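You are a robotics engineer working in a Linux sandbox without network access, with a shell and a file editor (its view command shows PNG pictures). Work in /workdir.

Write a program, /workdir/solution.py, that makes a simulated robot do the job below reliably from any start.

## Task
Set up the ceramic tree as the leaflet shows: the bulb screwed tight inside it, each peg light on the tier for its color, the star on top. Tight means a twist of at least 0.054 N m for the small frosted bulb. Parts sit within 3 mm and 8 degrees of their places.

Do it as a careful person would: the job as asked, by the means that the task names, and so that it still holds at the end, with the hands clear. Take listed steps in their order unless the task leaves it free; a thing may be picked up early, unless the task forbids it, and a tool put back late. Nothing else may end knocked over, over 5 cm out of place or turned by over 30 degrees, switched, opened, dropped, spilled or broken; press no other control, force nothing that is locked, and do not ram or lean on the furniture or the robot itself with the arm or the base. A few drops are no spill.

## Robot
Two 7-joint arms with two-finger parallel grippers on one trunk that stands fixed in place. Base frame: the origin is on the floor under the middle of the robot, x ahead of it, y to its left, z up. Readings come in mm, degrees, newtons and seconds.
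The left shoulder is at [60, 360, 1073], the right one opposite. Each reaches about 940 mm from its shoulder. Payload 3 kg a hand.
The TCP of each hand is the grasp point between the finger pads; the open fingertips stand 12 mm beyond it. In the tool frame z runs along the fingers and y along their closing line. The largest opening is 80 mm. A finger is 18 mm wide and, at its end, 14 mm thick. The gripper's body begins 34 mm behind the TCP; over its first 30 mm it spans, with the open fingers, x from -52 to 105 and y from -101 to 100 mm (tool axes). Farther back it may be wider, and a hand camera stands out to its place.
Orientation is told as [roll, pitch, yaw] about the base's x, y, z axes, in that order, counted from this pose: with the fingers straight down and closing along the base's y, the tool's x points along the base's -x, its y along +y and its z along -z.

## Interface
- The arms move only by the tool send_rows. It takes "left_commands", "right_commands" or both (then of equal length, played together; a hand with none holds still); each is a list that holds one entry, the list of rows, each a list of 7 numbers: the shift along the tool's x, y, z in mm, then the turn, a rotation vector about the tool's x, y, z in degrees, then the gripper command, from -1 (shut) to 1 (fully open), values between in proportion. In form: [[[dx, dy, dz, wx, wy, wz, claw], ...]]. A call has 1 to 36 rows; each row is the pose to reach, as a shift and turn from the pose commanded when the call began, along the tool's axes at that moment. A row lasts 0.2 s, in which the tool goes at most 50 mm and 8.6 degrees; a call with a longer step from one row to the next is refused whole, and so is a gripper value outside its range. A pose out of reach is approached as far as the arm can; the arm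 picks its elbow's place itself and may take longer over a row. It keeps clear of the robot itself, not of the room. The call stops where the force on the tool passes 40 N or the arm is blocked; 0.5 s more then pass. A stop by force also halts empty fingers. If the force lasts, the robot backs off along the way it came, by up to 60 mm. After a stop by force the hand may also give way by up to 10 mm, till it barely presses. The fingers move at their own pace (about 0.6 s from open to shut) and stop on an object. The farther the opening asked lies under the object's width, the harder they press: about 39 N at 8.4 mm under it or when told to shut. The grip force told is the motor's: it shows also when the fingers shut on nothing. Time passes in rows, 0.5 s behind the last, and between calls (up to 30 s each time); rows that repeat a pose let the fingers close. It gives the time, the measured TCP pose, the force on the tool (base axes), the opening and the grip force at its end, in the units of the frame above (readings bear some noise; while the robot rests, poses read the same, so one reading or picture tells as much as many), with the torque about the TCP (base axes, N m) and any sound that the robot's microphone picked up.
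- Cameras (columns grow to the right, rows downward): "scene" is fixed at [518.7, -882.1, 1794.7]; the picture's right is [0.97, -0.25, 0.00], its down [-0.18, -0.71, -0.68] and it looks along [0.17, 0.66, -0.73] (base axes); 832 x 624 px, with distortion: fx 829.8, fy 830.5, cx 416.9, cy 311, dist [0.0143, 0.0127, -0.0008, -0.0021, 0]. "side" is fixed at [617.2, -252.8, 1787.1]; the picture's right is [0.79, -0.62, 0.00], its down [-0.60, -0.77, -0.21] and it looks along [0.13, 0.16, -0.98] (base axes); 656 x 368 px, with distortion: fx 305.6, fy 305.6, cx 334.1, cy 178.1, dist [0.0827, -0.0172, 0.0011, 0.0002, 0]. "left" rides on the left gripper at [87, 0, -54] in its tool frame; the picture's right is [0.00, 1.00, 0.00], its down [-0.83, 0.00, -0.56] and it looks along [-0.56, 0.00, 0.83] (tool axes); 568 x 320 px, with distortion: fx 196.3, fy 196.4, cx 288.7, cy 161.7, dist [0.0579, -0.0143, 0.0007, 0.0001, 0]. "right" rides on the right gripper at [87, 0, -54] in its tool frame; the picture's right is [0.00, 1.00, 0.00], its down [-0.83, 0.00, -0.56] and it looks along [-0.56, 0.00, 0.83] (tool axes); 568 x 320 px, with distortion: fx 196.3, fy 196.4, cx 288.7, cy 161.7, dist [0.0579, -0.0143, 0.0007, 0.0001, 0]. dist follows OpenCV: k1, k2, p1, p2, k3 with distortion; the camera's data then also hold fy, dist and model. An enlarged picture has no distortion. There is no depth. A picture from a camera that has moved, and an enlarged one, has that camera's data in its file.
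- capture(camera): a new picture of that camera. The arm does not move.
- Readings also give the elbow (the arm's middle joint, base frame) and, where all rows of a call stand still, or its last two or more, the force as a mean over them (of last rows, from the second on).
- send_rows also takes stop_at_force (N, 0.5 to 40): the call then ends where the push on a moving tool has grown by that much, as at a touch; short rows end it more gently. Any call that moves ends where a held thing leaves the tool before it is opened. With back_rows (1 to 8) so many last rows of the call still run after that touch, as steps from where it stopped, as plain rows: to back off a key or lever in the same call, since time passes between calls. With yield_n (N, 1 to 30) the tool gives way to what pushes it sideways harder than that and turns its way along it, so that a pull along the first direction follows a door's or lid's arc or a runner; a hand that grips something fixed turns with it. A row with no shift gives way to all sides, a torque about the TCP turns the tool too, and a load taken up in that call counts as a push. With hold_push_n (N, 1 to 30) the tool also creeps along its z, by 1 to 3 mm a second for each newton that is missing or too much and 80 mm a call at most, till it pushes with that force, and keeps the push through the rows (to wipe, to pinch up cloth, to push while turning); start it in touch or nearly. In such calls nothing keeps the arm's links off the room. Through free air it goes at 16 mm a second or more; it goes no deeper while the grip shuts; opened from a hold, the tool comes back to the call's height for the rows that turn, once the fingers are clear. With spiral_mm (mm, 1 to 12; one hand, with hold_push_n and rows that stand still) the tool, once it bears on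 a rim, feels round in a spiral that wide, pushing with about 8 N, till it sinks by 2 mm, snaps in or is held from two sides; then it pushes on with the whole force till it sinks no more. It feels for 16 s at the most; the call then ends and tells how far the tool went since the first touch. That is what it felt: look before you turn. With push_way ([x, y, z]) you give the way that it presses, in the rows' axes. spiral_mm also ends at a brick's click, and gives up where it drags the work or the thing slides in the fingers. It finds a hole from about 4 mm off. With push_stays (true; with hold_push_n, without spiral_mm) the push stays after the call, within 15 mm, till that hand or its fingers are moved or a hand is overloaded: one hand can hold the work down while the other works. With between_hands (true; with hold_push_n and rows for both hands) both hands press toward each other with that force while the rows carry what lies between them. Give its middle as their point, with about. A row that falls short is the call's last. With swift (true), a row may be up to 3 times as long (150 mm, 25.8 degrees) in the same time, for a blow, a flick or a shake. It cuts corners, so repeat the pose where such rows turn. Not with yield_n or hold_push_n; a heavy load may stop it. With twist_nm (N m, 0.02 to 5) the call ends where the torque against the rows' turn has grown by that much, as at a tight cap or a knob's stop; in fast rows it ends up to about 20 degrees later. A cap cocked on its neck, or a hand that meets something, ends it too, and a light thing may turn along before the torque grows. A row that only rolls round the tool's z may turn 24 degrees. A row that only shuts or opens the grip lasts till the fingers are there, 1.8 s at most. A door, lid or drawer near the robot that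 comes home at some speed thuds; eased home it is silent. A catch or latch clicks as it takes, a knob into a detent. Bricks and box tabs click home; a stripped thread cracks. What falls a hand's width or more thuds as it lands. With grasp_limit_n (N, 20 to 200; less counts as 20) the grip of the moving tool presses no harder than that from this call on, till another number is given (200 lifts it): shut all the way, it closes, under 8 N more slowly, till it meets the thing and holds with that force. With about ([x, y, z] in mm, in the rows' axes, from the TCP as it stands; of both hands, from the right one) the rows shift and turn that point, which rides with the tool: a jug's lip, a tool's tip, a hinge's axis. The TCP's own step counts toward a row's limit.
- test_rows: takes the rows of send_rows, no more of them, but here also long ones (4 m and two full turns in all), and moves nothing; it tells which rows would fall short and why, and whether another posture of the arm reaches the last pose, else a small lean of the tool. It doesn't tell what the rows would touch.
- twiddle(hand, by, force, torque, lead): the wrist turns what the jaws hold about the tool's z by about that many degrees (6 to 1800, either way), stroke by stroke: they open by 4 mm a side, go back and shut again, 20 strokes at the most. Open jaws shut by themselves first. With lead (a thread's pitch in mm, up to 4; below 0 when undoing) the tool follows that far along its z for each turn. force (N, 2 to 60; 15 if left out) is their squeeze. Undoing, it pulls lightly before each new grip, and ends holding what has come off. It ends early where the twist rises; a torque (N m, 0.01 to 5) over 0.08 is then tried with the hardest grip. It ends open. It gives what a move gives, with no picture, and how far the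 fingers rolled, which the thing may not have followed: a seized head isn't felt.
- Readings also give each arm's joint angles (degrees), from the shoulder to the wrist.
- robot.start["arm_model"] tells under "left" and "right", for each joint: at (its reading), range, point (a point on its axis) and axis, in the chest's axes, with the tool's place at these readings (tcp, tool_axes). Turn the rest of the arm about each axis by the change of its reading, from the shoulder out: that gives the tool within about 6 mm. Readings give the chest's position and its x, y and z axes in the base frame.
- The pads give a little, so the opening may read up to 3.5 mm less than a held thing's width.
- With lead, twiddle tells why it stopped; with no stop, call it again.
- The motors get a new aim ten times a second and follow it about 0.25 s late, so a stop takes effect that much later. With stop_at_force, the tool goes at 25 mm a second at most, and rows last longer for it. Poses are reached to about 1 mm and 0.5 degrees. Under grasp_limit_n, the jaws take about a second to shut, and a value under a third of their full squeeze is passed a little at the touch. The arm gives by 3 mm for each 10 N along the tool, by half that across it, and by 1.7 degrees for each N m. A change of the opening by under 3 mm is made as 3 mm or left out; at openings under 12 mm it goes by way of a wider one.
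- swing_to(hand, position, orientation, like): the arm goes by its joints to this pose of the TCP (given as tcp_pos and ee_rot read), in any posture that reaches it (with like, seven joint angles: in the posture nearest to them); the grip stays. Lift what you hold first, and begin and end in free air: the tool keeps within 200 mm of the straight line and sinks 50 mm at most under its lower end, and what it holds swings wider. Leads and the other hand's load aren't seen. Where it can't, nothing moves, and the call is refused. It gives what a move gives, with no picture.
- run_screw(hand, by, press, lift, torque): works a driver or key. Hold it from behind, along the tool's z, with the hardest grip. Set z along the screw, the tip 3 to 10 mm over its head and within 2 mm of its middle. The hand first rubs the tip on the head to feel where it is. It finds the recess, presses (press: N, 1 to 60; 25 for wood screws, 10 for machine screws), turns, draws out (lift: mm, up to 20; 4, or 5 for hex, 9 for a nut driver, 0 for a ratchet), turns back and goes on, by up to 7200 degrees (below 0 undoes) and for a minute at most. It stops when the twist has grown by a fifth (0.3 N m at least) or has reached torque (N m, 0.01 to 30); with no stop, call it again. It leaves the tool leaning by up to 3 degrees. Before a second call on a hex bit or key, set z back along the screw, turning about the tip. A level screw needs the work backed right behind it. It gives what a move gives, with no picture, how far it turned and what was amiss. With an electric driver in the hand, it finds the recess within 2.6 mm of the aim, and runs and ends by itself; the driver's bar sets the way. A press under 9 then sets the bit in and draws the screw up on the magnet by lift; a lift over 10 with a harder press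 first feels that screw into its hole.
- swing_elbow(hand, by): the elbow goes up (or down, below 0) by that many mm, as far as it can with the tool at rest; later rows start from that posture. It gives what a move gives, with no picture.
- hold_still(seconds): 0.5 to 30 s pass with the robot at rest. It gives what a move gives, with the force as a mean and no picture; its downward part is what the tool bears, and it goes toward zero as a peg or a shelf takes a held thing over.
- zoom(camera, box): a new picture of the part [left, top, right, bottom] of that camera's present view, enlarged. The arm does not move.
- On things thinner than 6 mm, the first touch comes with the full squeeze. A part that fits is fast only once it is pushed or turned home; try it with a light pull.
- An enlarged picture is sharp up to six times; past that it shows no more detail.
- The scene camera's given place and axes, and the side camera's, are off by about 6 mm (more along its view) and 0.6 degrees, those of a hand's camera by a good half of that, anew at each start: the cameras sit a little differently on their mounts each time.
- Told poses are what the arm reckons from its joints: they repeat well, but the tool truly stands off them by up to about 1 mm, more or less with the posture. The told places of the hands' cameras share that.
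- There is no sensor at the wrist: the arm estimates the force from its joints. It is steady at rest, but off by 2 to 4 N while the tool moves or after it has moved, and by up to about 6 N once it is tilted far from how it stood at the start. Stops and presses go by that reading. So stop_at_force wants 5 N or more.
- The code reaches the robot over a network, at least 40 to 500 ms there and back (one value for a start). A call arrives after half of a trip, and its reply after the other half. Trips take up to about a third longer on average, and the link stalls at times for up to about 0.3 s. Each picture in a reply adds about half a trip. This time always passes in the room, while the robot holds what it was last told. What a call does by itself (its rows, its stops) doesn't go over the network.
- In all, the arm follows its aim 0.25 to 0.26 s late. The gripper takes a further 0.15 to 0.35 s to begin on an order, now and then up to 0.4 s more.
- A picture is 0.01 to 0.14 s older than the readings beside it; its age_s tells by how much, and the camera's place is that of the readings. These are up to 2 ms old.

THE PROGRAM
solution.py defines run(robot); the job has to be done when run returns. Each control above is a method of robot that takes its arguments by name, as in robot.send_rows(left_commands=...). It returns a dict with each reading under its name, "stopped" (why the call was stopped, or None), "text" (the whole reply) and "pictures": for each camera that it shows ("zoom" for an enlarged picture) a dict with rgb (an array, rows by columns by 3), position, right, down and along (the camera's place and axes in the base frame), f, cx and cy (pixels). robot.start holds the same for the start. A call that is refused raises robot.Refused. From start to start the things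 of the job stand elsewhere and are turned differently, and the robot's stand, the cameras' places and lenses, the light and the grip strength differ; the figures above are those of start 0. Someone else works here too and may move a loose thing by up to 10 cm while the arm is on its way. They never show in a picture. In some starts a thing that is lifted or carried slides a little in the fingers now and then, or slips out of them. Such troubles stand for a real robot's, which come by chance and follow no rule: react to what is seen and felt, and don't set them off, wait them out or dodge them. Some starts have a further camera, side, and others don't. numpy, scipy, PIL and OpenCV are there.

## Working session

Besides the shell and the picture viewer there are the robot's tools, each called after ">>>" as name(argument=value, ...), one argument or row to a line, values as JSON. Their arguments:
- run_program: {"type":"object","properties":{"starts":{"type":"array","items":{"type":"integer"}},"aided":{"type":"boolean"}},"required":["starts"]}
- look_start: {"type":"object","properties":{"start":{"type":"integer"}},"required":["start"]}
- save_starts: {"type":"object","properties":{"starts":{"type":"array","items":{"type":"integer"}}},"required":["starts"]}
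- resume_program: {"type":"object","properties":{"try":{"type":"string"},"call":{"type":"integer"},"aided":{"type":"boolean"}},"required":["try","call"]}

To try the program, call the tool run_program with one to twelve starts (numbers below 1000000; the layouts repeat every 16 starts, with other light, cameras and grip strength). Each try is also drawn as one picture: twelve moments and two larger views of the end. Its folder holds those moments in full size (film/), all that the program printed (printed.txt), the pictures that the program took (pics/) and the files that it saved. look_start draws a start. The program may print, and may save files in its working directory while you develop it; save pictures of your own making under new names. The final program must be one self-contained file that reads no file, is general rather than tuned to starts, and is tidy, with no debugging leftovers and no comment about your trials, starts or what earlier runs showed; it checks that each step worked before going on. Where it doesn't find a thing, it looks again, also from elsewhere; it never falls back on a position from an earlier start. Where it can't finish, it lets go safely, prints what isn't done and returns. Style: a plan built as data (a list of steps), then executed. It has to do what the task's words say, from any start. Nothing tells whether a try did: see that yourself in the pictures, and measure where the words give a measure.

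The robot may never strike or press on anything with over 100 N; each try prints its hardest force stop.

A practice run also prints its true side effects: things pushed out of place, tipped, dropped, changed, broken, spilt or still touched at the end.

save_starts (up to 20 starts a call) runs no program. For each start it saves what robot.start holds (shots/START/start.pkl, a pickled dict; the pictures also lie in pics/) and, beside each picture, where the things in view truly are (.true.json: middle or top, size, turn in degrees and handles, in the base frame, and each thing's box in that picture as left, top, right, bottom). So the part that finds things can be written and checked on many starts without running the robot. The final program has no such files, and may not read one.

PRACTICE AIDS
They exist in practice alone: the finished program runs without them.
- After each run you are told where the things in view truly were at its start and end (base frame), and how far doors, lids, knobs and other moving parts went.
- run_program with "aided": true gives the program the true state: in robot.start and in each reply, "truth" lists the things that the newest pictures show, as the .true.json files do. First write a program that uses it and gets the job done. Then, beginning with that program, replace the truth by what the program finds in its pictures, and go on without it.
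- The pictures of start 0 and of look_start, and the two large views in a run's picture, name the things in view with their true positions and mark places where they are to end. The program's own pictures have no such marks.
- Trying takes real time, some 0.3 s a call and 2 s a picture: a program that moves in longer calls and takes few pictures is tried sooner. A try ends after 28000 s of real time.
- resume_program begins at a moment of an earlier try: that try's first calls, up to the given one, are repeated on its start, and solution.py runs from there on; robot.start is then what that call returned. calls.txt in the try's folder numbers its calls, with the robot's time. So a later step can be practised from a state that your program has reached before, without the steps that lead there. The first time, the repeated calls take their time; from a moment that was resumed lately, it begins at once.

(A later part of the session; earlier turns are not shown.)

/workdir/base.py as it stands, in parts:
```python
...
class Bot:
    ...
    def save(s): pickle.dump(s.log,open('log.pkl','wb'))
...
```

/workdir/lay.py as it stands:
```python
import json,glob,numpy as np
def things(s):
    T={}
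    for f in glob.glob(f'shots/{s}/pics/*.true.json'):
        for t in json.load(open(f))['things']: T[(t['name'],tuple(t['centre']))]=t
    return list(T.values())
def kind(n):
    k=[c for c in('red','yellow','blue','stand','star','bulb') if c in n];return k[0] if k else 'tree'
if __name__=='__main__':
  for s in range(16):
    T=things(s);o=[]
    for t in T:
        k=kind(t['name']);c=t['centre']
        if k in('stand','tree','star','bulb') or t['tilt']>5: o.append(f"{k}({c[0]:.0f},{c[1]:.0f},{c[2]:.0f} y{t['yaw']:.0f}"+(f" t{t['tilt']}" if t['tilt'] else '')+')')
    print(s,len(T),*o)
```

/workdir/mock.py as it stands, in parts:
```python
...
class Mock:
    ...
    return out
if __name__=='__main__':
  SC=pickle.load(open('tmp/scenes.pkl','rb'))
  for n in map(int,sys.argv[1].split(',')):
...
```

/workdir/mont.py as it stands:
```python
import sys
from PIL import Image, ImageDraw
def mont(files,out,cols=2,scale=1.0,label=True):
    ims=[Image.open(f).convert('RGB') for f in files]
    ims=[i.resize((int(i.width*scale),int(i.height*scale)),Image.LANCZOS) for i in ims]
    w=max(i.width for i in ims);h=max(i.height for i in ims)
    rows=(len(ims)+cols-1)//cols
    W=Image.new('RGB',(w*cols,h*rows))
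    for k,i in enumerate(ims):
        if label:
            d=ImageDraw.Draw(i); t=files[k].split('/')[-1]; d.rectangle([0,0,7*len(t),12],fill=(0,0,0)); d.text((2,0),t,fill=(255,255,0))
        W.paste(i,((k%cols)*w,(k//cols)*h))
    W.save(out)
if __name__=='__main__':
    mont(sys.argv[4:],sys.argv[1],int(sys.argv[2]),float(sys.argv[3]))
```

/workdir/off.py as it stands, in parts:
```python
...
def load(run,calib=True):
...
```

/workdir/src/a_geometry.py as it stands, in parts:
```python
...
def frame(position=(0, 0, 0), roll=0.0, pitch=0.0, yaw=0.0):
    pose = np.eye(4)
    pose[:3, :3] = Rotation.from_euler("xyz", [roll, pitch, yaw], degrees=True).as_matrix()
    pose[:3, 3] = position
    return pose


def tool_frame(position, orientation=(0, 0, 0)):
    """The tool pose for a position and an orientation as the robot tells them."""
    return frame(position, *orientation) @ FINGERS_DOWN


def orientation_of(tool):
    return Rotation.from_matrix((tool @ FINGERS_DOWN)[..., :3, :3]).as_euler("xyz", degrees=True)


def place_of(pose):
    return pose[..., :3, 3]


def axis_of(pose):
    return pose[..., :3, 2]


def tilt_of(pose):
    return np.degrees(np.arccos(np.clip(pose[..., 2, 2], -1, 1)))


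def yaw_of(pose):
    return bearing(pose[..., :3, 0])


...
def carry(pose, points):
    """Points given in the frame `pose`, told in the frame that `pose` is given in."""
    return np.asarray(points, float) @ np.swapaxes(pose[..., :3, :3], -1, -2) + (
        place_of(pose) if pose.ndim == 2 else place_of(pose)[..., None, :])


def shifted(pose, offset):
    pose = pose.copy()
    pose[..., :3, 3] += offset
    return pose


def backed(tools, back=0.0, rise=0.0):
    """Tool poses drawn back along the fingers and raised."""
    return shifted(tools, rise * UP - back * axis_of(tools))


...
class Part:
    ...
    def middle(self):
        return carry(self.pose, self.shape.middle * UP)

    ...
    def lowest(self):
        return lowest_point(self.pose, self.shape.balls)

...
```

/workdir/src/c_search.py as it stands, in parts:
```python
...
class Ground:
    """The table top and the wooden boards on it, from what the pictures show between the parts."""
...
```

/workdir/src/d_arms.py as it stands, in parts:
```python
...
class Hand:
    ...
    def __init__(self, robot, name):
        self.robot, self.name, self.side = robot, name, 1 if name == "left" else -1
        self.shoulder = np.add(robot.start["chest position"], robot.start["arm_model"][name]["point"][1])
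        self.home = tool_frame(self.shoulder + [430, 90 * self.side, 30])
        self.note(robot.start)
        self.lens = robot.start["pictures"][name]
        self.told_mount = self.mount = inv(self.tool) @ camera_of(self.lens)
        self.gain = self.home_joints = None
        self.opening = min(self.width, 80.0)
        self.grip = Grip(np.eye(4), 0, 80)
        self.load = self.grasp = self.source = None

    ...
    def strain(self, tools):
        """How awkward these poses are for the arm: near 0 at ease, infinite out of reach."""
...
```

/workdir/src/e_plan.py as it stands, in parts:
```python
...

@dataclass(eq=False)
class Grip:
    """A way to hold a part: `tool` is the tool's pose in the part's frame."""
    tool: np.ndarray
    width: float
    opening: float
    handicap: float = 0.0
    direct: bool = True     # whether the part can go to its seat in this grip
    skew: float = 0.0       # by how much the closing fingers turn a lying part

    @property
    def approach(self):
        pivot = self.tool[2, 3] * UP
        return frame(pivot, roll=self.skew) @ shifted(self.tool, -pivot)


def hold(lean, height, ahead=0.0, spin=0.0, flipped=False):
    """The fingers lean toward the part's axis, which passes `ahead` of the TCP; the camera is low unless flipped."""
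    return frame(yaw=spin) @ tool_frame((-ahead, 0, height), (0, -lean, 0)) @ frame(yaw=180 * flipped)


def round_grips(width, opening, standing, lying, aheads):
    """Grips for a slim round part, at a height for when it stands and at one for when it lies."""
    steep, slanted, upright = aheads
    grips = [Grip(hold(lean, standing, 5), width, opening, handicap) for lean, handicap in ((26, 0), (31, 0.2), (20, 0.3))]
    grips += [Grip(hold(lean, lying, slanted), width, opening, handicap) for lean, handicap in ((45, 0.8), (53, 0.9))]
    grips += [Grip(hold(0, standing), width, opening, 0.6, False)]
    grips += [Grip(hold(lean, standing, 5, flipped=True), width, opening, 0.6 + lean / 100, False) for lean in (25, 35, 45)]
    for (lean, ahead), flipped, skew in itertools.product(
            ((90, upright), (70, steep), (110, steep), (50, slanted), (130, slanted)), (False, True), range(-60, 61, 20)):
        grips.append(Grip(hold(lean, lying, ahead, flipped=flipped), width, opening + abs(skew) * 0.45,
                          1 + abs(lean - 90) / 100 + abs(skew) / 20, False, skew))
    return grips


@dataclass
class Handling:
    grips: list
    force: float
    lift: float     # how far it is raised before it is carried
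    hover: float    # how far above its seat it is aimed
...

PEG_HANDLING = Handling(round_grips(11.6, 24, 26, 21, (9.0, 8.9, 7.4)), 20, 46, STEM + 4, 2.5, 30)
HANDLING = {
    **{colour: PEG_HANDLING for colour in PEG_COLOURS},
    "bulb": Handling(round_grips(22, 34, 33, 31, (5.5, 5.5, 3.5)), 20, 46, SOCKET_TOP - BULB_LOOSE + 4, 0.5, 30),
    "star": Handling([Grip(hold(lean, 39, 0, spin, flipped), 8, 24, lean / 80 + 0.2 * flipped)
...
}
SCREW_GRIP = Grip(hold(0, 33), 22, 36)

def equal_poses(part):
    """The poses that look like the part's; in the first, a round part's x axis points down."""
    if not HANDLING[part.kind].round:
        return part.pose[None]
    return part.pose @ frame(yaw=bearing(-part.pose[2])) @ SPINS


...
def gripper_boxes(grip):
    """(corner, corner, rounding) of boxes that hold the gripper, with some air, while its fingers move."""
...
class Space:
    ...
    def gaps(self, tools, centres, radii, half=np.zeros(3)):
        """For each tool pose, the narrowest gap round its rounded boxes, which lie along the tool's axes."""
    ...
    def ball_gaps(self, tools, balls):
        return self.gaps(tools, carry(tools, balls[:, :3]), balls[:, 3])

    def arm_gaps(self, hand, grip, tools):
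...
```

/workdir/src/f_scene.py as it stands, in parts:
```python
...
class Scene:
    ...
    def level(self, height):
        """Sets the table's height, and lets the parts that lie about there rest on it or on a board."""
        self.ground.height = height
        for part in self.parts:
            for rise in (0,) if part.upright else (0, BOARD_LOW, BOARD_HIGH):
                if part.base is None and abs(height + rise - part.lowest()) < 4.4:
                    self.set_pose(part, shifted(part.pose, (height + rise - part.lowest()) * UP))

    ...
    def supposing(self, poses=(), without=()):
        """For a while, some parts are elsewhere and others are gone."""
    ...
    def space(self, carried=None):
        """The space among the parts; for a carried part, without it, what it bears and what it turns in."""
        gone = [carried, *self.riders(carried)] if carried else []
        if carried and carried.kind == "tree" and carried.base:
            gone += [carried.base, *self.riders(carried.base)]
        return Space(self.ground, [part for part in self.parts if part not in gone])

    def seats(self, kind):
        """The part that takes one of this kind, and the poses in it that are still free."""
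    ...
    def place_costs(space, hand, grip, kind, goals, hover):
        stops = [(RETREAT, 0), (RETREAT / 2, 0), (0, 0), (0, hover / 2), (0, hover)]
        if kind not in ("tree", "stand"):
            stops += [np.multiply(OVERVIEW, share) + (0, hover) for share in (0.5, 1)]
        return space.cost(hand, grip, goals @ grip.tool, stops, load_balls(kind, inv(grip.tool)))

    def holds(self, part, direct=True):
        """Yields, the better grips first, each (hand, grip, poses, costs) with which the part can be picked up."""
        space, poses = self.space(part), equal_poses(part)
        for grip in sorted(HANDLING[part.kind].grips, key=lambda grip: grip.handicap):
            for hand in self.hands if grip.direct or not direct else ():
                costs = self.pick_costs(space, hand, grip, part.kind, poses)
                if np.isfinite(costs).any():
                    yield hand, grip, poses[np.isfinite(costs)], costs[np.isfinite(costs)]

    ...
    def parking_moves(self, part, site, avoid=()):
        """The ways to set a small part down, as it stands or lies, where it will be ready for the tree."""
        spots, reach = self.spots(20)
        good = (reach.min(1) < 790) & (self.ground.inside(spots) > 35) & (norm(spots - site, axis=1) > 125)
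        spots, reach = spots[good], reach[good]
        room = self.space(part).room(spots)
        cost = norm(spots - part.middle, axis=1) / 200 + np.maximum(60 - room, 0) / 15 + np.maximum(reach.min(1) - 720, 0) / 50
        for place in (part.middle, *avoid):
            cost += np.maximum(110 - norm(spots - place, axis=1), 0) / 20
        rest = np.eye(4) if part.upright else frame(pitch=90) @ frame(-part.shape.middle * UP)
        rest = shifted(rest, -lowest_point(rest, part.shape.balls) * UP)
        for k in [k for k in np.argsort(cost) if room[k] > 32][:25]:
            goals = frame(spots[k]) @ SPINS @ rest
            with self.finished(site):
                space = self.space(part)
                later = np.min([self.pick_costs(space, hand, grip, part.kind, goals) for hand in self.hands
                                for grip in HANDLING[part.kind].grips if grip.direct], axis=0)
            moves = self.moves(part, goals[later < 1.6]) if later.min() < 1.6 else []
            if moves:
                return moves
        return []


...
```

```bash
cd /workdir; cat > m2.py <<'E'
exec(open('mock.py').read().split("if __name__")[0])
SC=pickle.load(open('tmp/scenes.pkl','rb'))
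def scene(n):
    rob=Mock(n);j=Job(rob);s=j.scene;P,G=SC[n];s.parts=[Part(k,p) for k,p in P];g=Ground.__new__(Ground);g.__dict__.update(G);s.ground=g;s.level(g.height);return s
def why(s,part,top=14):
    sp=s.space(part);P=equal_poses(part);print(part.kind,part.middle,axis_of(part.pose),'low',part.lowest()-s.ground.height)
    for g in sorted(HANDLING[part.kind].grips,key=lambda g:g.handicap)[:top]:
        for h in s.hands:
            T=P@g.approach;ok=(np.abs(T[:,2,1])<=.14)&(T[:,2,2]<=-.45)
            for t in T[ok][:2]:
                path=np.array([backed(t,*x) for x in[(80,0),(30,0),(0,0),(0,46)]])
                if not np.isfinite(h.strain(path)).all(): continue
                G=[sp.gaps(path,carry(path,[np.add(l,hh)/2]),np.array([e]),np.abs(np.subtract(hh,l))/2-e).min() for l,hh,e in gripper_boxes(g)]
                print(' ',h.name,'%.2f'%g.handicap,g.skew,orientation_of(t),h.strain(path).max().round(2),np.array(G),sp.ball_gaps(path,WRIST_BALLS).min().round(1),sp.arm_gaps(h,g,path))
if __name__=='__main__':
    s=scene(int(sys.argv[1]));why(s,s.one(sys.argv[2]),int(sys.argv[3]));print([(place_of(b[0]),yaw_of(b[0]).round(),b[1],b[2]) for b in s.ground.boards])
E
python m2.py 8 bulb 22; python - <<'E'
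from PIL import Image
im=Image.open('/workdir/shots/8/pics/000_scene.png').crop((250,130,560,360)).resize((1240,920),Image.LANCZOS);im.save('/workdir/tmp/c.png')
E
```

```text
bulb [646.3 126.1 768.6] [-1.  -0.3  0. ] low 9.0
  left 0.80 0.0 [   0.    43.5 -165.3] 0.71 [ 2.2 12.  -6.  -3.4 -5.9 12.  12. ] 12.0 [12.  -0.3 -6.   8.1]
  right 0.80 0.0 [   0.    43.5 -165.3] 0.63 [ 2.2 12.  -6.  -3.4 -5.9 12.  12. ] 12.0 [12.  -0.3 -6.   8.1]
  left 0.90 0.0 [   0.    35.5 -165.3] 0.51 [ 2.1 12.  -6.6 -3.8 -9.3 11.  12. ] 12.0 [12.  -2.1 -9.3  9.7]
  right 0.90 0.0 [   0.    35.5 -165.3] 0.4 [ 2.1 12.  -6.6 -3.8 -9.3 11.  12. ] 12.0 [12.  -2.1 -9.3  9.7]
  left 1.00 0 [   0.    -1.5 -165.3] 0.19 [  1.7  12.  -11.    0.3 -12.    5.6  12. ] -11.5 [ 12.   -5.  -12.   -2.7]
  right 1.00 0 [   0.    -1.5 -165.3] 0.41 [  1.7  12.  -11.    0.3 -12.    5.6  12. ] -11.5 [ 12.   -5.  -12.   -2.7]
  left 1.00 0 [-0.   1.5 14.7] 0.09 [-11.    0.3   1.7  12.  -12.    5.6  12. ] 12.0 [ 12.    1.7 -12.    8.7]
  right 1.00 0 [-0.   1.5 14.7] 0.17 [-11.    0.3   1.7  12.  -12.    5.6  12. ] 12.0 [ 12.    1.7 -12.    8.7]
  left 1.05 0.0 [ -0.  -43.5  14.7] 0.61 [-7.3 -1.7  1.8 12.  -4.8 12.  12. ] -17.3 [ 12.    1.5 -17.3   7.4]
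  right 1.05 0.0 [ -0.  -43.5  14.7] 0.42 [-7.3 -1.7  1.8 12.  -4.8 12.  12. ] -17.3 [ 12.    1.5 -17.3   7.4]
  left 1.20 0 [   0.    18.5 -165.3] 0.19 [  2.8  12.   -8.3  -3.3 -12.    7.1  12. ] 12.0 [ 12.   -2.6 -12.   10.8]
  right 1.20 0 [   0.    18.5 -165.3] 0.29 [  2.8  12.   -8.3  -3.3 -12.    7.1  12. ] 12.0 [ 12.   -2.6 -12.   10.8]
  left 1.20 0 [ -0.  -18.5  14.7] 0.09 [ -8.3  -3.3   2.8  12.  -12.    7.1  12. ] 12.0 [ 12.   -2.6 -12.   10.8]
  right 1.20 0 [ -0.  -18.5  14.7] 0.05 [ -8.3  -3.3   2.8  12.  -12.    7.1  12. ] 12.0 [ 12.   -2.6 -12.   10.8]
  left 1.20 0 [   0.   -21.5 -165.3] 0.2 [ 2.3 12.  -8.1  3.3 -3.2 12.  12. ] -25.5 [-20.9 -25.5 -24.1 -13.1]
  left 1.20 0 [-0.  21.5 14.7] 0.09 [-8.1  3.3  2.3 12.  -3.2 12.   6.7] 3.2 [10.3  6.7 -8.1  9.3]
  left 1.40 0 [   0.    38.5 -165.3] 0.58 [ 2.  12.  -6.4 -4.2 -7.5 12.  12. ] 12.0 [12.  -1.7 -7.5  9.1]
  right 1.40 0 [   0.    38.5 -165.3] 0.49 [ 2.  12.  -6.4 -4.2 -7.5 12.  12. ] 12.0 [12.  -1.7 -7.5  9.1]
  left 1.40 0 [ -0.  -38.5  14.7] 0.48 [-6.4 -4.2  2.  12.  -7.5 12.  12. ] -6.6 [12.  -1.7 -7.5  9.1]
  right 1.40 0 [ -0.  -38.5  14.7] 0.26 [-6.4 -4.2  2.  12.  -7.5 12.  12. ] -6.6 [12.  -1.7 -7.5  9.1]
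  left 2.00 -20 [  -0.5   -1.4 -145.3] 0.08 [  1.6  12.  -11.   -4.6 -12.    5.6  12. ] -24.8 [  3.  -10.3 -24.8  -7.2]
  right 2.00 -20 [  -0.5   -1.4 -145.3] 0.69 [  1.6  12.  -11.   -4.6 -12.    5.6  12. ] -24.8 [  3.  -10.3 -24.8  -7.2]
  left 2.00 20 [  0.5  -1.4 174.7] 0.39 [ 2.3 12.  -3.2  6.2  1.7  6.4 12. ] 10.6 [12.  12.  -3.2 12. ]
  right 2.00 20 [  0.5  -1.4 174.7] 0.25 [ 2.3 12.  -3.2  6.2  1.7  6.4 12. ] 10.6 [12.  12.  -3.2 12. ]
  left 2.00 -20 [ 0.5  1.4 34.7] 0.21 [-11.   -4.6   1.6  12.  -12.    5.6  12. ] 12.0 [ 12.   -1.4 -12.    4.5]
  right 2.00 -20 [ 0.5  1.4 34.7] 0.13 [-11.   -4.6   1.6  12.  -12.    5.6  12. ] 12.0 [ 12.   -1.4 -12.    4.5]
[(array([742.5, 214.4,   0. ]), np.float64(174.0), array([145.5, 110.5]), 9.0), (array([628.6, 225.9,   0. ]), np.float64(174.0), (21, 83), 22.5), (array([ 754.7, -214.5,    0. ]), np.float64(180.0), array([110.,  85.]), 9.0), (array([ 754.7, -214.5,    0. ]), np.float64(180.0), array([97., 72.]), 22.5)]
```

View /workdir/tmp/c.png

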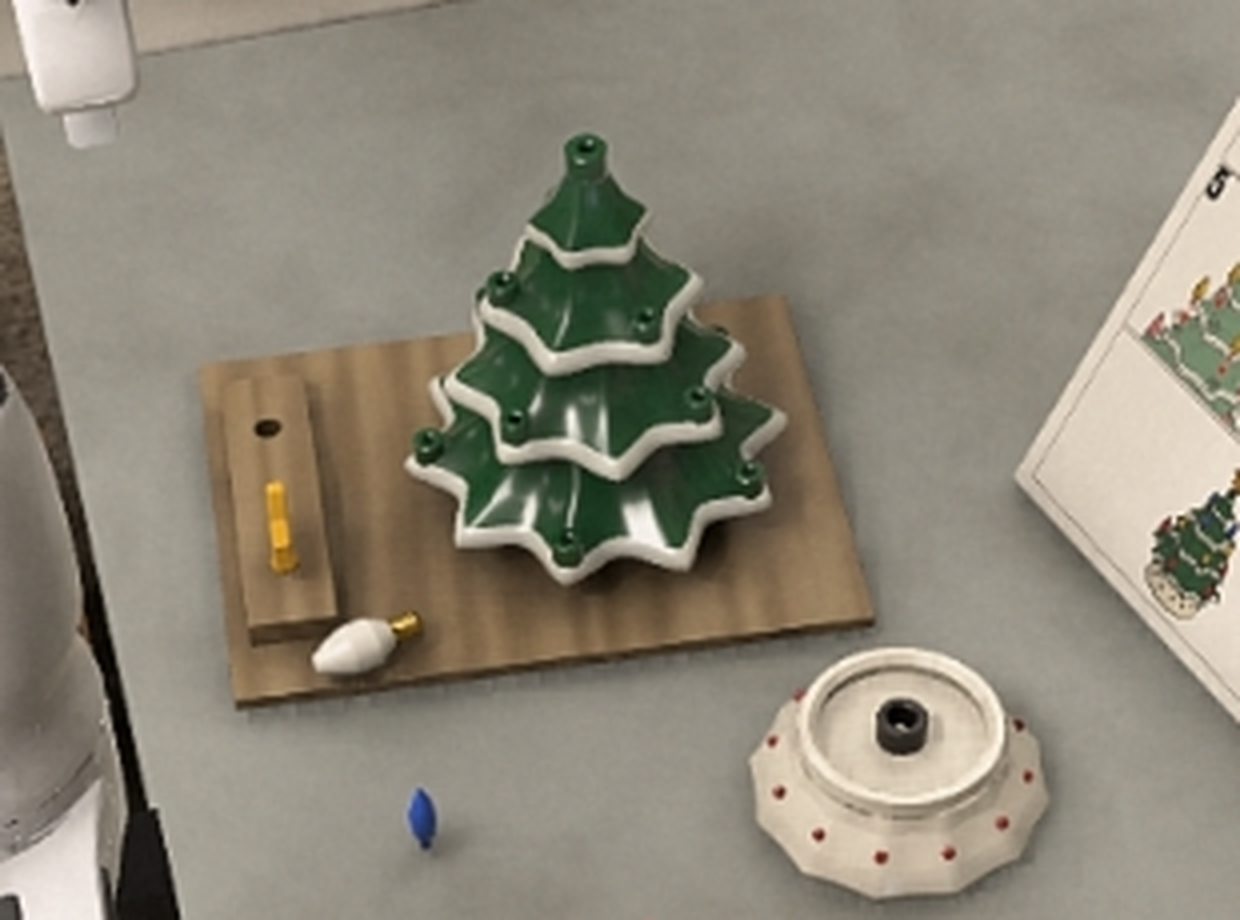

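```bash
cd /workdir; python - <<'E'
s=open('src/e_plan.py').read()
a=s.index('def round_grips');b=s.index('@dataclass\nclass Handling')
s=s[:a]+'''def standing_grips(width, height):
    """Grips for a slim round part that stands."""
    grips = [Grip(hold(lean, height, 5), width, width + 12, handicap) for lean, handicap in ((26, 0), (31, 0.2), (20, 0.3))]
    return grips + [Grip(hold(lean, height, min(lean, 5), flipped=True), width, width + 12, 0.6 + lean / 100, False)
                    for lean in (0, 25, 35, 45)]


def lying_grips(width, height, axis_height, handicap=0.0, direct=True):
    """Grips for a slim round part that lies; the fingertips stay just over what it lies on."""
    def over(lean, flipped=False):
        tip = 9.5 * np.sin(np.radians(lean)) + 6.5 * abs(np.cos(np.radians(lean))) + 2.5
        return hold(lean, height, tip + 1 + axis_height / 8 - axis_height, flipped=flipped)

    grips = [Grip(over(lean), width, width + 12, handicap + 0.8 + k / 10, direct) for k, lean in enumerate((45, 53, 60))]
    return grips + [Grip(over(lean, flipped), width, width + 10 + abs(skew) * 0.45,
                         handicap + 1 + abs(lean - 90) / 100 + abs(skew) / 20, False, skew)
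                    for lean in range(50, 131, 20) for flipped in (False, True) for skew in range(-60, 61, 15)]


'''+s[b:]
s=s.replace("round_grips(11.6, 24, 26, 21, (9.0, 8.9, 7.4))","standing_grips(11.6, 26) + lying_grips(11.6, 21, 5.9)")
s=s.replace("round_grips(22, 34, 33, 31, (5.5, 5.5, 3.5)), 20,","standing_grips(22, 33) + lying_grips(22, 31, 11) + lying_grips(11.4, 7, 11, 0.7, False),\n                     20,")
open('src/e_plan.py','w').write(s)
E
cat > m3.py <<'E'
exec(open('m2.py').read().split("if __name__=='__main__':\n    s=")[0])
for n in SC:
    s=scene(n)
    for p in s.parts:
        if not p.upright or p.kind in('stand','star'):
            t=time.time();H=list(s.holds(p,False));print(n,p.kind,p.middle,axis_of(p.pose),len(H),'direct',sum(g.direct for _,g,_,_ in H),'%.1fs'%(time.time()-t),*[f'{h.name[0]} {g.handicap:.1f}+{c.min():.1f} w{g.width} s{g.skew};' for h,g,P,c in H[:3]])
E
python m3.py
```

```text
0 stand [855.7  14.3 788.9] [0. 0. 1.] 6 direct 6 0.0s l 0.3+0.6 w22 s0.0; l 0.4+0.3 w22 s0.0; r 0.4+0.6 w22 s0.0;
0 star [621.3 223.7 798.6] [0. 0. 1.] 4 direct 4 0.0s l 0.3+1.8 w8 s0.0; r 0.3+0.8 w8 s0.0; l 0.5+0.8 w8 s0.0;
0 bulb [639.3 363.5 767.9] [ 1.  -0.2  0. ] 4 direct 0 0.3s l 4.2+0.9 w11.4 s45; l 4.7+0.9 w11.4 s60; l 4.9+0.8 w11.4 s60;
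0 red [852.8 -73.4 753.7] [-0.2  1.  -0. ] 0 direct 0 0.1s
0 blue [ 573.9 -104.8  753.9] [ 0.8 -0.6 -0.1] 61 direct 2 0.2s r 0.9+1.0 w11.6 s0.0; r 1.0+1.0 w11.6 s0.0; l 1.0+0.8 w11.6 s0;
1 stand [822.8 -43.1 793. ] [0. 0. 1.] 12 direct 12 0.0s r 0.1+0.4 w22 s0.0; r 0.2+0.0 w22 s0.0; r 0.2+0.7 w22 s0.0;
1 star [600.9 176.9 799.2] [0. 0. 1.] 1 direct 1 0.0s r 1.0+0.3 w41 s0.0;
1 bulb [611.2 348.3 763.6] [-0.2  1.  -0.2] 17 direct 2 0.3s l 0.9+1.6 w22 s0.0; l 1.0+1.6 w22 s0.0; l 1.0+1.9 w22 s0;
2 stand [874.4  46.5 791.3] [0. 0. 1.] 4 direct 4 0.0s l 0.3+0.7 w22 s0.0; l 0.4+0.4 w22 s0.0; l 0.4+1.2 w22 s0.0;
2 star [628.  237.4 798.5] [0. 0. 1.] 1 direct 1 0.0s r 1.0+0.2 w41 s0.0;
2 bulb [574.8 184.3 761.3] [ 0.9 -0.5  0.1] 49 direct 0 0.4s l 1.2+1.3 w22 s0; r 1.2+1.3 w22 s0; l 1.2+2.1 w22 s0;
2 yellow [664.9 -55.  756.1] [-0.  1. -0.] 53 direct 0 0.2s r 1.0+0.8 w11.6 s0; l 1.0+0.8 w11.6 s0; r 1.2+0.8 w11.6 s0;
4 stand [858.3 -18.9 791.4] [0. 0. 1.] 6 direct 6 0.0s r 0.3+0.6 w22 s0.0; l 0.4+0.7 w22 s0.0; r 0.4+0.4 w22 s0.0;
4 star [597.6 182.  799.9] [0. 0. 1.] 4 direct 4 0.0s l 0.3+1.9 w8 s0.0; r 0.3+0.8 w8 s0.0; l 0.5+0.8 w8 s0.0;
4 bulb [562.7 319.3 761.4] [ 0.7  0.7 -0. ] 60 direct 0 0.3s l 1.6+1.1 w11.4 s0.0; l 1.7+0.9 w11.4 s0.0; l 1.7+0.8 w11.4 s0;
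8 stand [857.4  -1.1 789.6] [0. 0. 1.] 8 direct 8 0.0s l 0.3+0.7 w22 s0.0; r 0.3+0.7 w22 s0.0; l 0.4+0.5 w22 s0.0;
8 star [623.7 181.2 800.1] [0. 0. 1.] 4 direct 4 0.0s l 0.3+1.8 w8 s0.0; r 0.3+0.8 w8 s0.0; l 0.5+0.8 w8 s0.0;
8 bulb [646.3 126.1 768.6] [-1.  -0.3  0. ] 6 direct 0 0.5s l 1.7+1.0 w11.4 s0; r 1.7+1.6 w11.4 s0; l 2.5+0.9 w11.4 s15;
9 stand [867.6 -87.3 790.1] [0. 0. 1.] 6 direct 6 0.0s r 0.2+0.6 w22 s0.0; r 0.3+0.2 w22 s0.0; r 0.3+1.0 w22 s0.0;
9 star [664.1 131.5 798.6] [0. 0. 1.] 1 direct 1 0.0s r 1.0+0.2 w41 s0.0;
9 bulb [688.2 345.8 760.1] [ 1.  -0.3 -0. ] 100 direct 1 0.2s l 1.0+1.1 w22 s0.0; l 1.0+0.7 w22 s0; l 1.0+1.7 w22 s0;
9 red [ 759.8 -203.9  755. ] [-0.2 -1.  -0. ] 0 direct 0 0.2s
10 stand [843.3  87.6 790. ] [0. 0. 1.] 8 direct 8 0.0s l 0.1+0.5 w22 s0.0; l 0.2+0.0 w22 s0.0; l 0.2+0.8 w22 s0.0;
10 star [680.8 259.2 798.9] [0. 0. 1.] 5 direct 5 0.0s l 0.0+0.9 w8 s0.0; l 0.2+0.9 w8 s0.0; l 0.4+0.0 w8 s0.0;
10 bulb [586.  359.8 760.2] [-1.  -0.1 -0.1] 12 direct 0 0.3s l 1.0+1.4 w22 s0; l 1.0+0.9 w22 s0; l 1.2+0.6 w22 s0;
14 stand [855.2  26.8 790.7] [0. 0. 1.] 6 direct 6 0.0s l 0.3+0.4 w22 s0.0; l 0.4+0.2 w22 s0.0; r 0.4+0.7 w22 s0.0;
14 star [598.8 222.9 799.5] [0. 0. 1.] 13 direct 13 0.0s l 0.0+1.3 w8 s0.0; r 0.0+1.0 w8 s0.0; l 0.0+0.3 w8 s0.0;
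14 bulb [592.8 100.6 760.7] [0.4 0.9 0. ] 143 direct 2 0.3s l 0.9+1.4 w22 s0.0; l 1.0+1.3 w22 s0.0; l 1.0+1.3 w22 s0;
15 stand [863.2  13.6 792.3] [0. 0. 1.] 6 direct 6 0.0s l 0.3+0.7 w22 s0.0; l 0.4+0.5 w22 s0.0; r 0.4+0.7 w22 s0.0;
15 star [621.3 191.9 799.2] [0. 0. 1.] 3 direct 3 0.0s r 0.3+0.8 w8 s0.0; l 0.5+0.8 w8 s0.0; r 1.0+0.3 w41 s0.0;
15 bulb [566.1 231.7 762.3] [-0.4 -0.9  0. ] 10 direct 0 0.5s r 3.6+1.3 w22 s45; l 4.0+1.2 w22 s60; r 4.0+1.7 w22 s60;
15 red [639.7 -78.6 757.5] [-0.   1.  -0.1] 0 direct 0 0.2s
5 stand [819.1 117.5 792. ] [0. 0. 1.] 8 direct 8 0.0s l 0.1+0.0 w22 s0.0; l 0.2+0.0 w22 s0.0; l 0.2+0.1 w22 s0.0;
5 star [667.1 318.9 798.4] [0. 0. 1.] 0 direct 0 0.0s
5 bulb [764.5 237.1 762. ] [-0.7 -0.7  0. ] 2 direct 0 0.4s l 2.5+1.4 w22 s-30; l 3.6+1.1 w22 s-45;
11 stand [858.   58.4 792.4] [0. 0. 1.] 6 direct 6 0.0s l 0.2+0.6 w22 s0.0; l 0.3+0.2 w22 s0.0; l 0.3+1.0 w22 s0.0;
11 star [628.1 232.8 799.6] [0. 0. 1.] 3 direct 3 0.0s r 0.3+1.0 w8 s0.0; l 0.5+0.7 w8 s0.0; r 1.0+0.2 w41 s0.0;
11 bulb [700.3  99.4 762.4] [-0.6  0.8  0. ] 104 direct 1 0.3s r 1.0+1.4 w22 s0.0; r 1.0+1.4 w22 s0; l 1.0+0.7 w22 s0;
13 stand [855.6  63.2 791.4] [0. 0. 1.] 6 direct 6 0.0s l 0.2+0.5 w22 s0.0; l 0.3+0.1 w22 s0.0; l 0.3+0.9 w22 s0.0;
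13 star [608.3 278.1 799.1] [0. 0. 1.] 6 direct 6 0.0s l 0.2+1.7 w8 s0.0; l 0.3+1.4 w8 s0.0; r 0.3+1.0 w8 s0.0;
13 bulb [702.4 176.5 761.4] [-0.1  1.   0. ] 34 direct 0 0.3s l 1.8+1.5 w22 s15; l 1.8+0.7 w22 s-15; l 1.9+0.7 w11.4 s0;
```

```bash
cd /workdir; python - <<'E'
s=open('src/e_plan.py').read()
a=s.index('@dataclass(eq=False)\nclass Grip');b=s.index('SCREW_GRIP')
s=s[:a]+'''@dataclass(eq=False)
class Grip:
    """A way to hold a part: `tool` is the tool's pose in the part's frame."""
    tool: np.ndarray
    width: float
    handicap: float = 0.0
    direct: bool = True     # whether the part can go to its seat in this grip
    skew: float = 0.0       # by how much the closing fingers turn a lying part
    air: float = 12.0

    @property
    def opening(self):
        return self.width + self.air + 0.4 * abs(self.skew)

    @property
    def approach(self):
        return swivelled(self.tool, self.skew)


def hold(lean, height, ahead=0.0, spin=0.0, flipped=False):
    """The fingers lean toward the part's axis, which passes `ahead` of the TCP; the camera is low unless flipped."""
    return frame(yaw=spin) @ tool_frame((-ahead, 0, height), (0, -lean, 0)) @ frame(yaw=180 * flipped)


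def swivelled(tool, turn, slope=0.0):
    """A hold on a lying part, turned about the vertical."""
    pivot = tool[2, 3] * UP
    return frame(pivot, roll=turn, pitch=slope) @ shifted(tool, -pivot)


def hold_lying(lean, height, radius, flipped=False):
    """A hold in which the fingertips stay just over what the part lies on."""
    tip = 9.5 * np.sin(np.radians(lean)) + 6.5 * abs(np.cos(np.radians(lean))) + 2.5
    return hold(lean, height, tip + 1 - 0.87 * radius, flipped=flipped)


def standing_grips(width, height):
    grips = [Grip(hold(lean, height, 5), width, handicap) for lean, handicap in ((26, 0), (31, 0.2), (20, 0.3))]
    return grips + [Grip(hold(lean, height, min(lean, 5), flipped=True), width, 0.6 + lean / 100, False)
                    for lean in (0, 25, 35, 45)]


def lying_grips(radius, length, necks):
    """Grips across a lying round part at its (height, width) necks, of which the first is the best, and end to end."""
    grips = [Grip(hold_lying(lean, necks[0][0], radius), necks[0][1], 0.8 + abs(lean - 53) / 60) for lean in (45, 53, 60)]
    for lean, flipped in itertools.product(range(50, 131, 20), (False, True)):
        handicap = 1 + abs(lean - 90) / 100
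        grips += [Grip(hold_lying(lean, height, radius, flipped), width, handicap + 0.7 * rank + abs(skew) / 15, False, skew, 10)
                  for rank, (height, width) in enumerate(necks) for skew in range(-30, 31, 15)]
        grips += [Grip(swivelled(hold_lying(lean, length / 2, radius, flipped), 90, slope), length, handicap + 0.9, False)
                  for slope in (0, -4, 4)]
    return grips


@dataclass
class Handling:
    standing: list  # grips
    lying: list
    force: float
    lift: float     # how far it is raised before it is carried
    hover: float    # how far above its seat it is aimed
    drop: float     # how far above its seat it is let go
    speed: float
    round: bool = True

    def grips(self, upright, direct):
        grips = self.standing if upright else self.standing + self.lying
        return sorted((grip for grip in grips if grip.direct or not direct), key=lambda grip: grip.handicap)


PEG_HANDLING = Handling(standing_grips(11.6, 26), lying_grips(5.9, 39, [(21, 11.6)]), 20, 46, STEM + 4, 2.5, 30)
HANDLING = {
    **{colour: PEG_HANDLING for colour in PEG_COLOURS},
    "bulb": Handling(standing_grips(22, 33), lying_grips(11, 53, [(31, 22), (7, 11.4)]),
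                     20, 46, SOCKET_TOP - BULB_LOOSE + 4, 0.5, 30),
    "star": Handling([Grip(hold(lean, 39, 0, spin, flipped), 8, lean / 80 + 0.2 * flipped, air=16)
                      for lean in (0, 15, 25) for spin in (0, 180) for flipped in (False, True)],
                     [Grip(hold(45, 44, 10.5, spin), 41, 1.0) for spin in (90, -90)], 20, 40, STEM + 4, 1.5, 25, False),
    "stand": Handling([Grip(hold(lean, height, flipped=flipped), 22, lean / 100 + 0.1 * flipped)
                       for lean, height in ((0, 48), (15, 49.5), (22, 50), (30, 50.2), (38, 50.2))
                       for flipped in (False, True)], [], 200, 12, 12, 0, 18),
    "tree": Handling([Grip(hold(0, 197, spin=spin), 18, air=18) for spin in range(0, 360, 30)], [],
                     200, 12, 63, 0, 16, False),
}
'''+s[b:].replace('Grip(hold(0, 33), 22, 36)','Grip(hold(0, 33), 22, air=14)')
open('src/e_plan.py','w').write(s)
s=open('src/d_arms.py').read()
s=s.replace("Grip(np.eye(4), 0, 80)","Grip(np.eye(4), 0, air=50)")
open('src/d_arms.py','w').write(s)
s=open('src/f_scene.py').read()
s=s.replace('''        for grip in sorted(HANDLING[part.kind].grips, key=lambda grip: grip.handicap):
            for hand in self.hands if grip.direct or not direct else ():
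''','''        for grip in HANDLING[part.kind].grips(part.upright, direct):
            for hand in self.hands:
''').replace("for grip in HANDLING[part.kind].grips if grip.direct]","for grip in HANDLING[part.kind].grips(part.upright, True)]")
open('src/f_scene.py','w').write(s)
E
sed -i 's/sorted(HANDLING\[part.kind\].grips,key=lambda g:g.handicap)/HANDLING[part.kind].grips(part.upright,False)/' m2.py; sed -i "s/ or p.kind in('stand','star')//" m3.py; python m3.py; timeout 500 python mock.py 0,1,2,4,5,8,9,10,11,13,14,15 | uniq
```

```text
0 bulb [639.3 363.5 767.9] [ 1.  -0.2  0. ] 18 direct 0 0.5s l 1.9+0.9 w53 s0.0; l 1.9+1.3 w53 s0.0; l 2.1+0.7 w53 s0.0;
0 red [852.8 -73.4 753.7] [-0.2  1.  -0. ] 0 direct 0 0.2s
0 blue [ 573.9 -104.8  753.9] [ 0.8 -0.6 -0.1] 70 direct 2 0.3s r 0.8+1.0 w11.6 s0.0; r 0.9+1.0 w11.6 s0.0; l 1.0+0.8 w11.6 s0;
1 bulb [611.2 348.3 763.6] [-0.2  1.  -0.2] 19 direct 2 0.2s l 0.8+1.6 w22 s0.0; l 0.9+1.6 w22 s0.0; l 1.0+1.9 w22 s0;
2 bulb [574.8 184.3 761.3] [ 0.9 -0.5  0.1] 47 direct 0 0.6s l 1.2+1.3 w22 s0; r 1.2+1.3 w22 s0; l 1.2+2.1 w22 s0;
2 yellow [664.9 -55.  756.1] [-0.  1. -0.] 32 direct 0 0.3s r 1.0+0.8 w11.6 s0; l 1.0+0.8 w11.6 s0; r 1.2+0.7 w11.6 s0;
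4 bulb [562.7 319.3 761.4] [ 0.7  0.7 -0. ] 34 direct 0 0.3s l 1.7+0.7 w11.4 s0; l 1.7+0.7 w11.4 s0; l 1.9+0.7 w11.4 s0;
8 bulb [646.3 126.1 768.6] [-1.  -0.3  0. ] 16 direct 0 0.5s l 1.7+1.0 w11.4 s0; r 1.7+1.6 w11.4 s0; r 2.1+0.8 w53 s0.0;
9 bulb [688.2 345.8 760.1] [ 1.  -0.3 -0. ] 69 direct 1 0.3s l 0.9+1.1 w22 s0.0; l 1.0+0.7 w22 s0; l 1.0+1.7 w22 s0;
9 red [ 759.8 -203.9  755. ] [-0.2 -1.  -0. ] 0 direct 0 0.2s
10 bulb [586.  359.8 760.2] [-1.  -0.1 -0.1] 12 direct 0 0.3s l 1.0+1.4 w22 s0; l 1.0+0.9 w22 s0; l 1.2+0.6 w22 s0;
14 bulb [592.8 100.6 760.7] [0.4 0.9 0. ] 89 direct 2 0.4s l 0.8+1.4 w22 s0.0; l 0.9+1.3 w22 s0.0; l 1.0+1.3 w22 s0;
15 bulb [566.1 231.7 762.3] [-0.4 -0.9  0. ] 0 direct 0 0.6s
15 red [639.7 -78.6 757.5] [-0.   1.  -0.1] 0 direct 0 0.2s
5 bulb [764.5 237.1 762. ] [-0.7 -0.7  0. ] 1 direct 0 0.4s l 3.0+1.4 w22 s-30;
11 bulb [700.3  99.4 762.4] [-0.6  0.8  0. ] 99 direct 1 0.3s r 0.9+1.3 w22 s0.0; r 1.0+1.4 w22 s0; l 1.0+0.7 w22 s0;
13 bulb [702.4 176.5 761.4] [-0.1  1.   0. ] 21 direct 0 0.4s l 1.2+0.9 w22 s0; l 1.9+0.7 w11.4 s0; l 2.0+1.5 w22 s15;
0 OK site [669.9  50.  747.9] t11 calls 330 rows 2939 Rblue~0.1 Lstan~0.8 Lbulb~3.5 Lbulb~2.4 Lbulb>1.8 Rred~4.5 Ltree>0.0 Rred>1.0 Lred>0.5 Rred>0.5 Rred>0.8 Rred~3.6 Rtree>0.1 Lred>3.0 Ryell>0.5 Lyell>0.4 Ryell>1.1 Rtree>0.1 Ryell>0.9 Rblue>1.2 Rblue>1.2 Rblue~4.4 Ltree>0.2 Rblue>2.4 Lstar>0.2
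1 OK site [640.  20. 752.] t4 calls 286 rows 2526 Lred~0.1 Rblue~0.5 Rstan~0.2 Lbulb>2.7 Ltree>0.0 Rred>0.4 Lred>0.5 Rred>1.2 Rred>0.7 Rtree>0.2 Rred>0.4 Lyell>0.5 Ryell>1.0 Ryell>1.5 Ltree>0.1 Ryell>1.5 Rblue>0.8 Rtree>0.4 Rblue>1.1 Rblue>1.7 Lstar>0.1
2 OK site [750.1  90.  750.3] t5 calls 284 rows 2427 Lyell~2.6 Lstan~1.0 Rbulb~3.4 Lbulb>2.1 Ltree>0.0 Rred>1.2 Rred>0.6 Lred>1.8 Ltree>0.3 Rred>0.7 Rred>0.5 Ryell>2.6 Ryell>1.1 Lyell>0.4 Ltree>0.3 Ryell>1.1 Rblue>0.8 Lblue>1.3 Ltree>0.1 Rblue>1.4 Lstar>0.4
Trouble: the red part can't be picked up
4 FAIL site [669.9  20.  750.4] t10 calls 205 rows 1740 Rstan~0.8 Lbulb~3.1 Lbulb>2.1 Ltree>0.0 Rred>0.8 Rred>1.2 Rred>0.6 Rtree>0.3 Rred>0.4
Trouble: the red part can't be picked up
5 FAIL site [769.9 100.  751. ] t13 calls 215 rows 1762 Rred~2.9 Lstan~0.2 Lbulb~4.9 Lbulb>1.5 Ltree>0.3 Lred>0.4 Rred>1.2 Lred>0.5 Ltree>1.1 Rred>0.4
8 OK site [710.    0.  748.6] t5 calls 288 rows 2464 Lred~0.3 Lblue~0.2 Rstan~1.0 Lbulb~3.4 Rbulb>1.9 Ltree>0.0 Rred>1.3 Lred>0.8 Rred>0.7 Lred>0.9 Rtree>0.2 Rred>1.1 Ryell>1.3 Ryell>1.3 Ryell>1.2 Lyell>0.8 Rblue>0.8 Lblue>0.7 Rtree>0.2 Rblue>1.3 Lstar>0.3
9 OK site [629.8 -10.  749.1] t27 calls 295 rows 2506 Ryell~0.3 Rblue~0.0 Rstan~0.6 Lbulb~2.3 Lbulb>1.9 Ltree>0.0 Rred>0.4 Rred>0.7 Rred>1.3 Rred>1.4 Rred~2.5 Ltree>0.2 Rred>3.5 Ryell>0.5 Ryell>0.9 Ryell>2.0 Ltree>0.2 Ryell>1.0 Rblue>0.7 Lblue>0.7 Rblue>1.5 Lstar>0.0
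10 OK site [720.1  80.  749. ] t6 calls 321 rows 2729 Ryell~0.2 Lblue~0.3 Ryell~1.4 Rblue~1.4 Lstan~0.2 Lbulb~2.5 Lbulb~2.4 Rbulb>2.1 Ltree>0.0 Rred>0.7 Rred>0.6 Lred>0.5 Ltree>0.2 Rred>3.0 Lred>0.5 Ryell>0.5 Ryell>3.2 Lyell>0.8 Ryell>1.2 Rblue>0.9 Lblue>0.9 Ltree>0.3 Rblue>0.6 Lstar>0.1
11 OK site [770.   90.  751.4] t5 calls 298 rows 2518 Lbulb~2.4 Lstan~0.5 Rred~0.0 Rbulb>2.0 Ltree>0.4 Rred>1.5 Rred>0.8 Lred>1.3 Ltree>1.1 Lred>0.4 Rred>0.9 Ryell>1.1 Ryell>1.1 Ltree>1.4 Ryell>1.1 Ryell>0.7 Rblue>1.2 Ltree>0.9 Rblue>1.3 Ltree>1.1 Rblue>1.3 Lstar>0.6
13 OK site [770.1  80.  750.4] t4 calls 286 rows 2366 Ryell~0.1 Lstan~0.4 Lbulb~2.8 Rbulb>2.0 Ltree>0.5 Rred>0.5 Lred>0.7 Lred>1.5 Ltree>1.3 Rred>0.4 Rred>0.6 Ryell>0.9 Lyell>0.6 Ryell>1.9 Ltree>1.3 Ryell>1.2 Rblue>0.8 Lblue>0.9 Ltree>1.2 Rblue>1.5 Lstar>0.6
14 OK site [739.8  60.  749.7] t4 calls 315 rows 2677 Rred~0.1 Lred~0.0 Lyell~0.0 Rred~2.4 Lyell~0.6 Lstan~0.7 Lbulb>2.7 Ltree>0.0 Rred>1.2 Rred>0.6 Lred>1.2 Lred>1.5 Ltree>0.2 Rred>0.4 Ryell>0.9 Ryell>1.2 Lyell>0.8 Ltree>0.3 Lyell>0.4 Rblue>1.0 Rblue>1.2 Ltree>0.5 Rblue>1.2 Rstar>0.3
Trouble: the bulb part can't be picked up
15 FAIL site [730.1  40.  751.3] t167 calls 120 rows 1043 Rred~0.3 Ryell~0.0 Ryell~1.5 Rblue~1.4 Lstan~1.0
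```

```bash
cd /workdir; cat > m4.py <<'E'
exec(open('m2.py').read().split("if __name__=='__main__':\n    s=")[0])
s=scene(0);s.parts=[s.one('stand'),s.one('tree')];s.ground.wood=s.ground.wood[:1]
for site in([670,50,750],[760,90,750],[630,-10,750]):
 for kind in PEG_COLOURS:
  tier=[t for t in TIERS if t.colour==kind][0]
  for g in HANDLING[kind].grips(False,True):
    row=[]
    for h in s.hands:
      o=''
      for b in range(60,301,15):
        with s.supposing([(s.one('stand'),frame(site)),(s.one('tree'),frame(np.add(site,[0,0,34]),yaw=b-tier.phase))]):
            c=s.place_costs(s.space(),h,g,kind,s.seats(kind)[1][:7],15).min()
        o+='.' if not np.isfinite(c) else str(min(9,int(c*3)))
      row.append(o)
    if site[0]==670 or kind=='red':print(site,kind[:3],'lean %2.0f'%(180-tilt_of(g.tool)),*row)
s=scene(4);p=max(s.parts,key=lambda p:p.middle[0]);s.parts.remove(s.one('stand'));why(s,p,7)
s=scene(5);p=max(s.parts,key=lambda p:p.middle[0]);s.parts.remove(s.one('stand'));why(s,p,7)
E
python m4.py; python - <<'E'
from PIL import Image
from mont import mont
import json
o=[]
for s in (15,5,4,0,3,6,12,10):
    t=[t for t in json.load(open(f'/workdir/shots/{s}/pics/000_scene.true.json'))['things'] if 'bulb' in t['name']]
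    if not t: continue
    b=t[0]['box'];x,y=(b[0]+b[2])//2,(b[1]+b[3])//2
    Image.open(f'/workdir/shots/{s}/pics/000_scene.png').crop((x-60,y-50,x+70,y+50)).resize((455,350),Image.LANCZOS).save(f'tmp/c{s}.png');o.append(f'tmp/c{s}.png');print(s)
mont(o,'tmp/m.png',4,1)
E
```

```text
[670, 50, 750] red lean 26 11111111111223... ...32211111111111
[670, 50, 750] red lean 31 11111222112233... ...32211112111111
[670, 50, 750] red lean 20 11111111112233... ...42211111111111
[670, 50, 750] red lean 53 2222223332222335. ..532223333222222
[670, 50, 750] red lean 60 222222.333333346. ...33333334222222
[670, 50, 750] red lean 45 1111122322222334. ..533222223211111
[670, 50, 750] yel lean 26 11111111111234... ..632211111111111
[670, 50, 750] yel lean 31 11111111112234... ...33211111111111
[670, 50, 750] yel lean 20 2222222222234.... ...53322222222222
[670, 50, 750] yel lean 53 222223432222334.. ..433222233222222
[670, 50, 750] yel lean 60 222224.33333345.. ..53333334.322222
[670, 50, 750] yel lean 45 111112332222234.. ..432222223211111
[670, 50, 750] blu lean 26 1111111122234.... ....4322221111111
[670, 50, 750] blu lean 31 1111112222234.... ....5322221111111
[670, 50, 750] blu lean 20 11111111222335... ....4322211111111
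[670, 50, 750] blu lean 53 222223443222344.. ...43322234322222
[670, 50, 750] blu lean 60 222223.43333334.. ...4333333.322222
[670, 50, 750] blu lean 45 11111233222234... ....3222223221111
[760, 90, 750] red lean 26 11111111111223... .....21111111112.
[760, 90, 750] red lean 31 11111111111223... .....21111111111.
[760, 90, 750] red lean 20 11111111112223... .....31111111112.
[760, 90, 750] red lean 53 222222233322233.. ....2222222222222
[760, 90, 750] red lean 60 222222333333333.. ....2233333222223
[760, 90, 750] red lean 45 111111232222223.. ....3222222211112
[630, -10, 750] red lean 26 11111111112234... ..432211111111111
[630, -10, 750] red lean 31 11111222112234... ..432211222111111
[630, -10, 750] red lean 20 11111111112234... ..532211111111111
[630, -10, 750] red lean 53 222222333333334.. .6333333334222222
[630, -10, 750] red lean 60 222223.33333334.. ..33333333.222222
[630, -10, 750] red lean 45 1111123322222336. .5432222233211111
red [ 925.9 -136.4  769.4] [0. 0. 1.] low 0.0
red [884.1 -75.2 770. ] [0. 0. 1.] low 0.0
15
5
4
0
3
6
12
10
```

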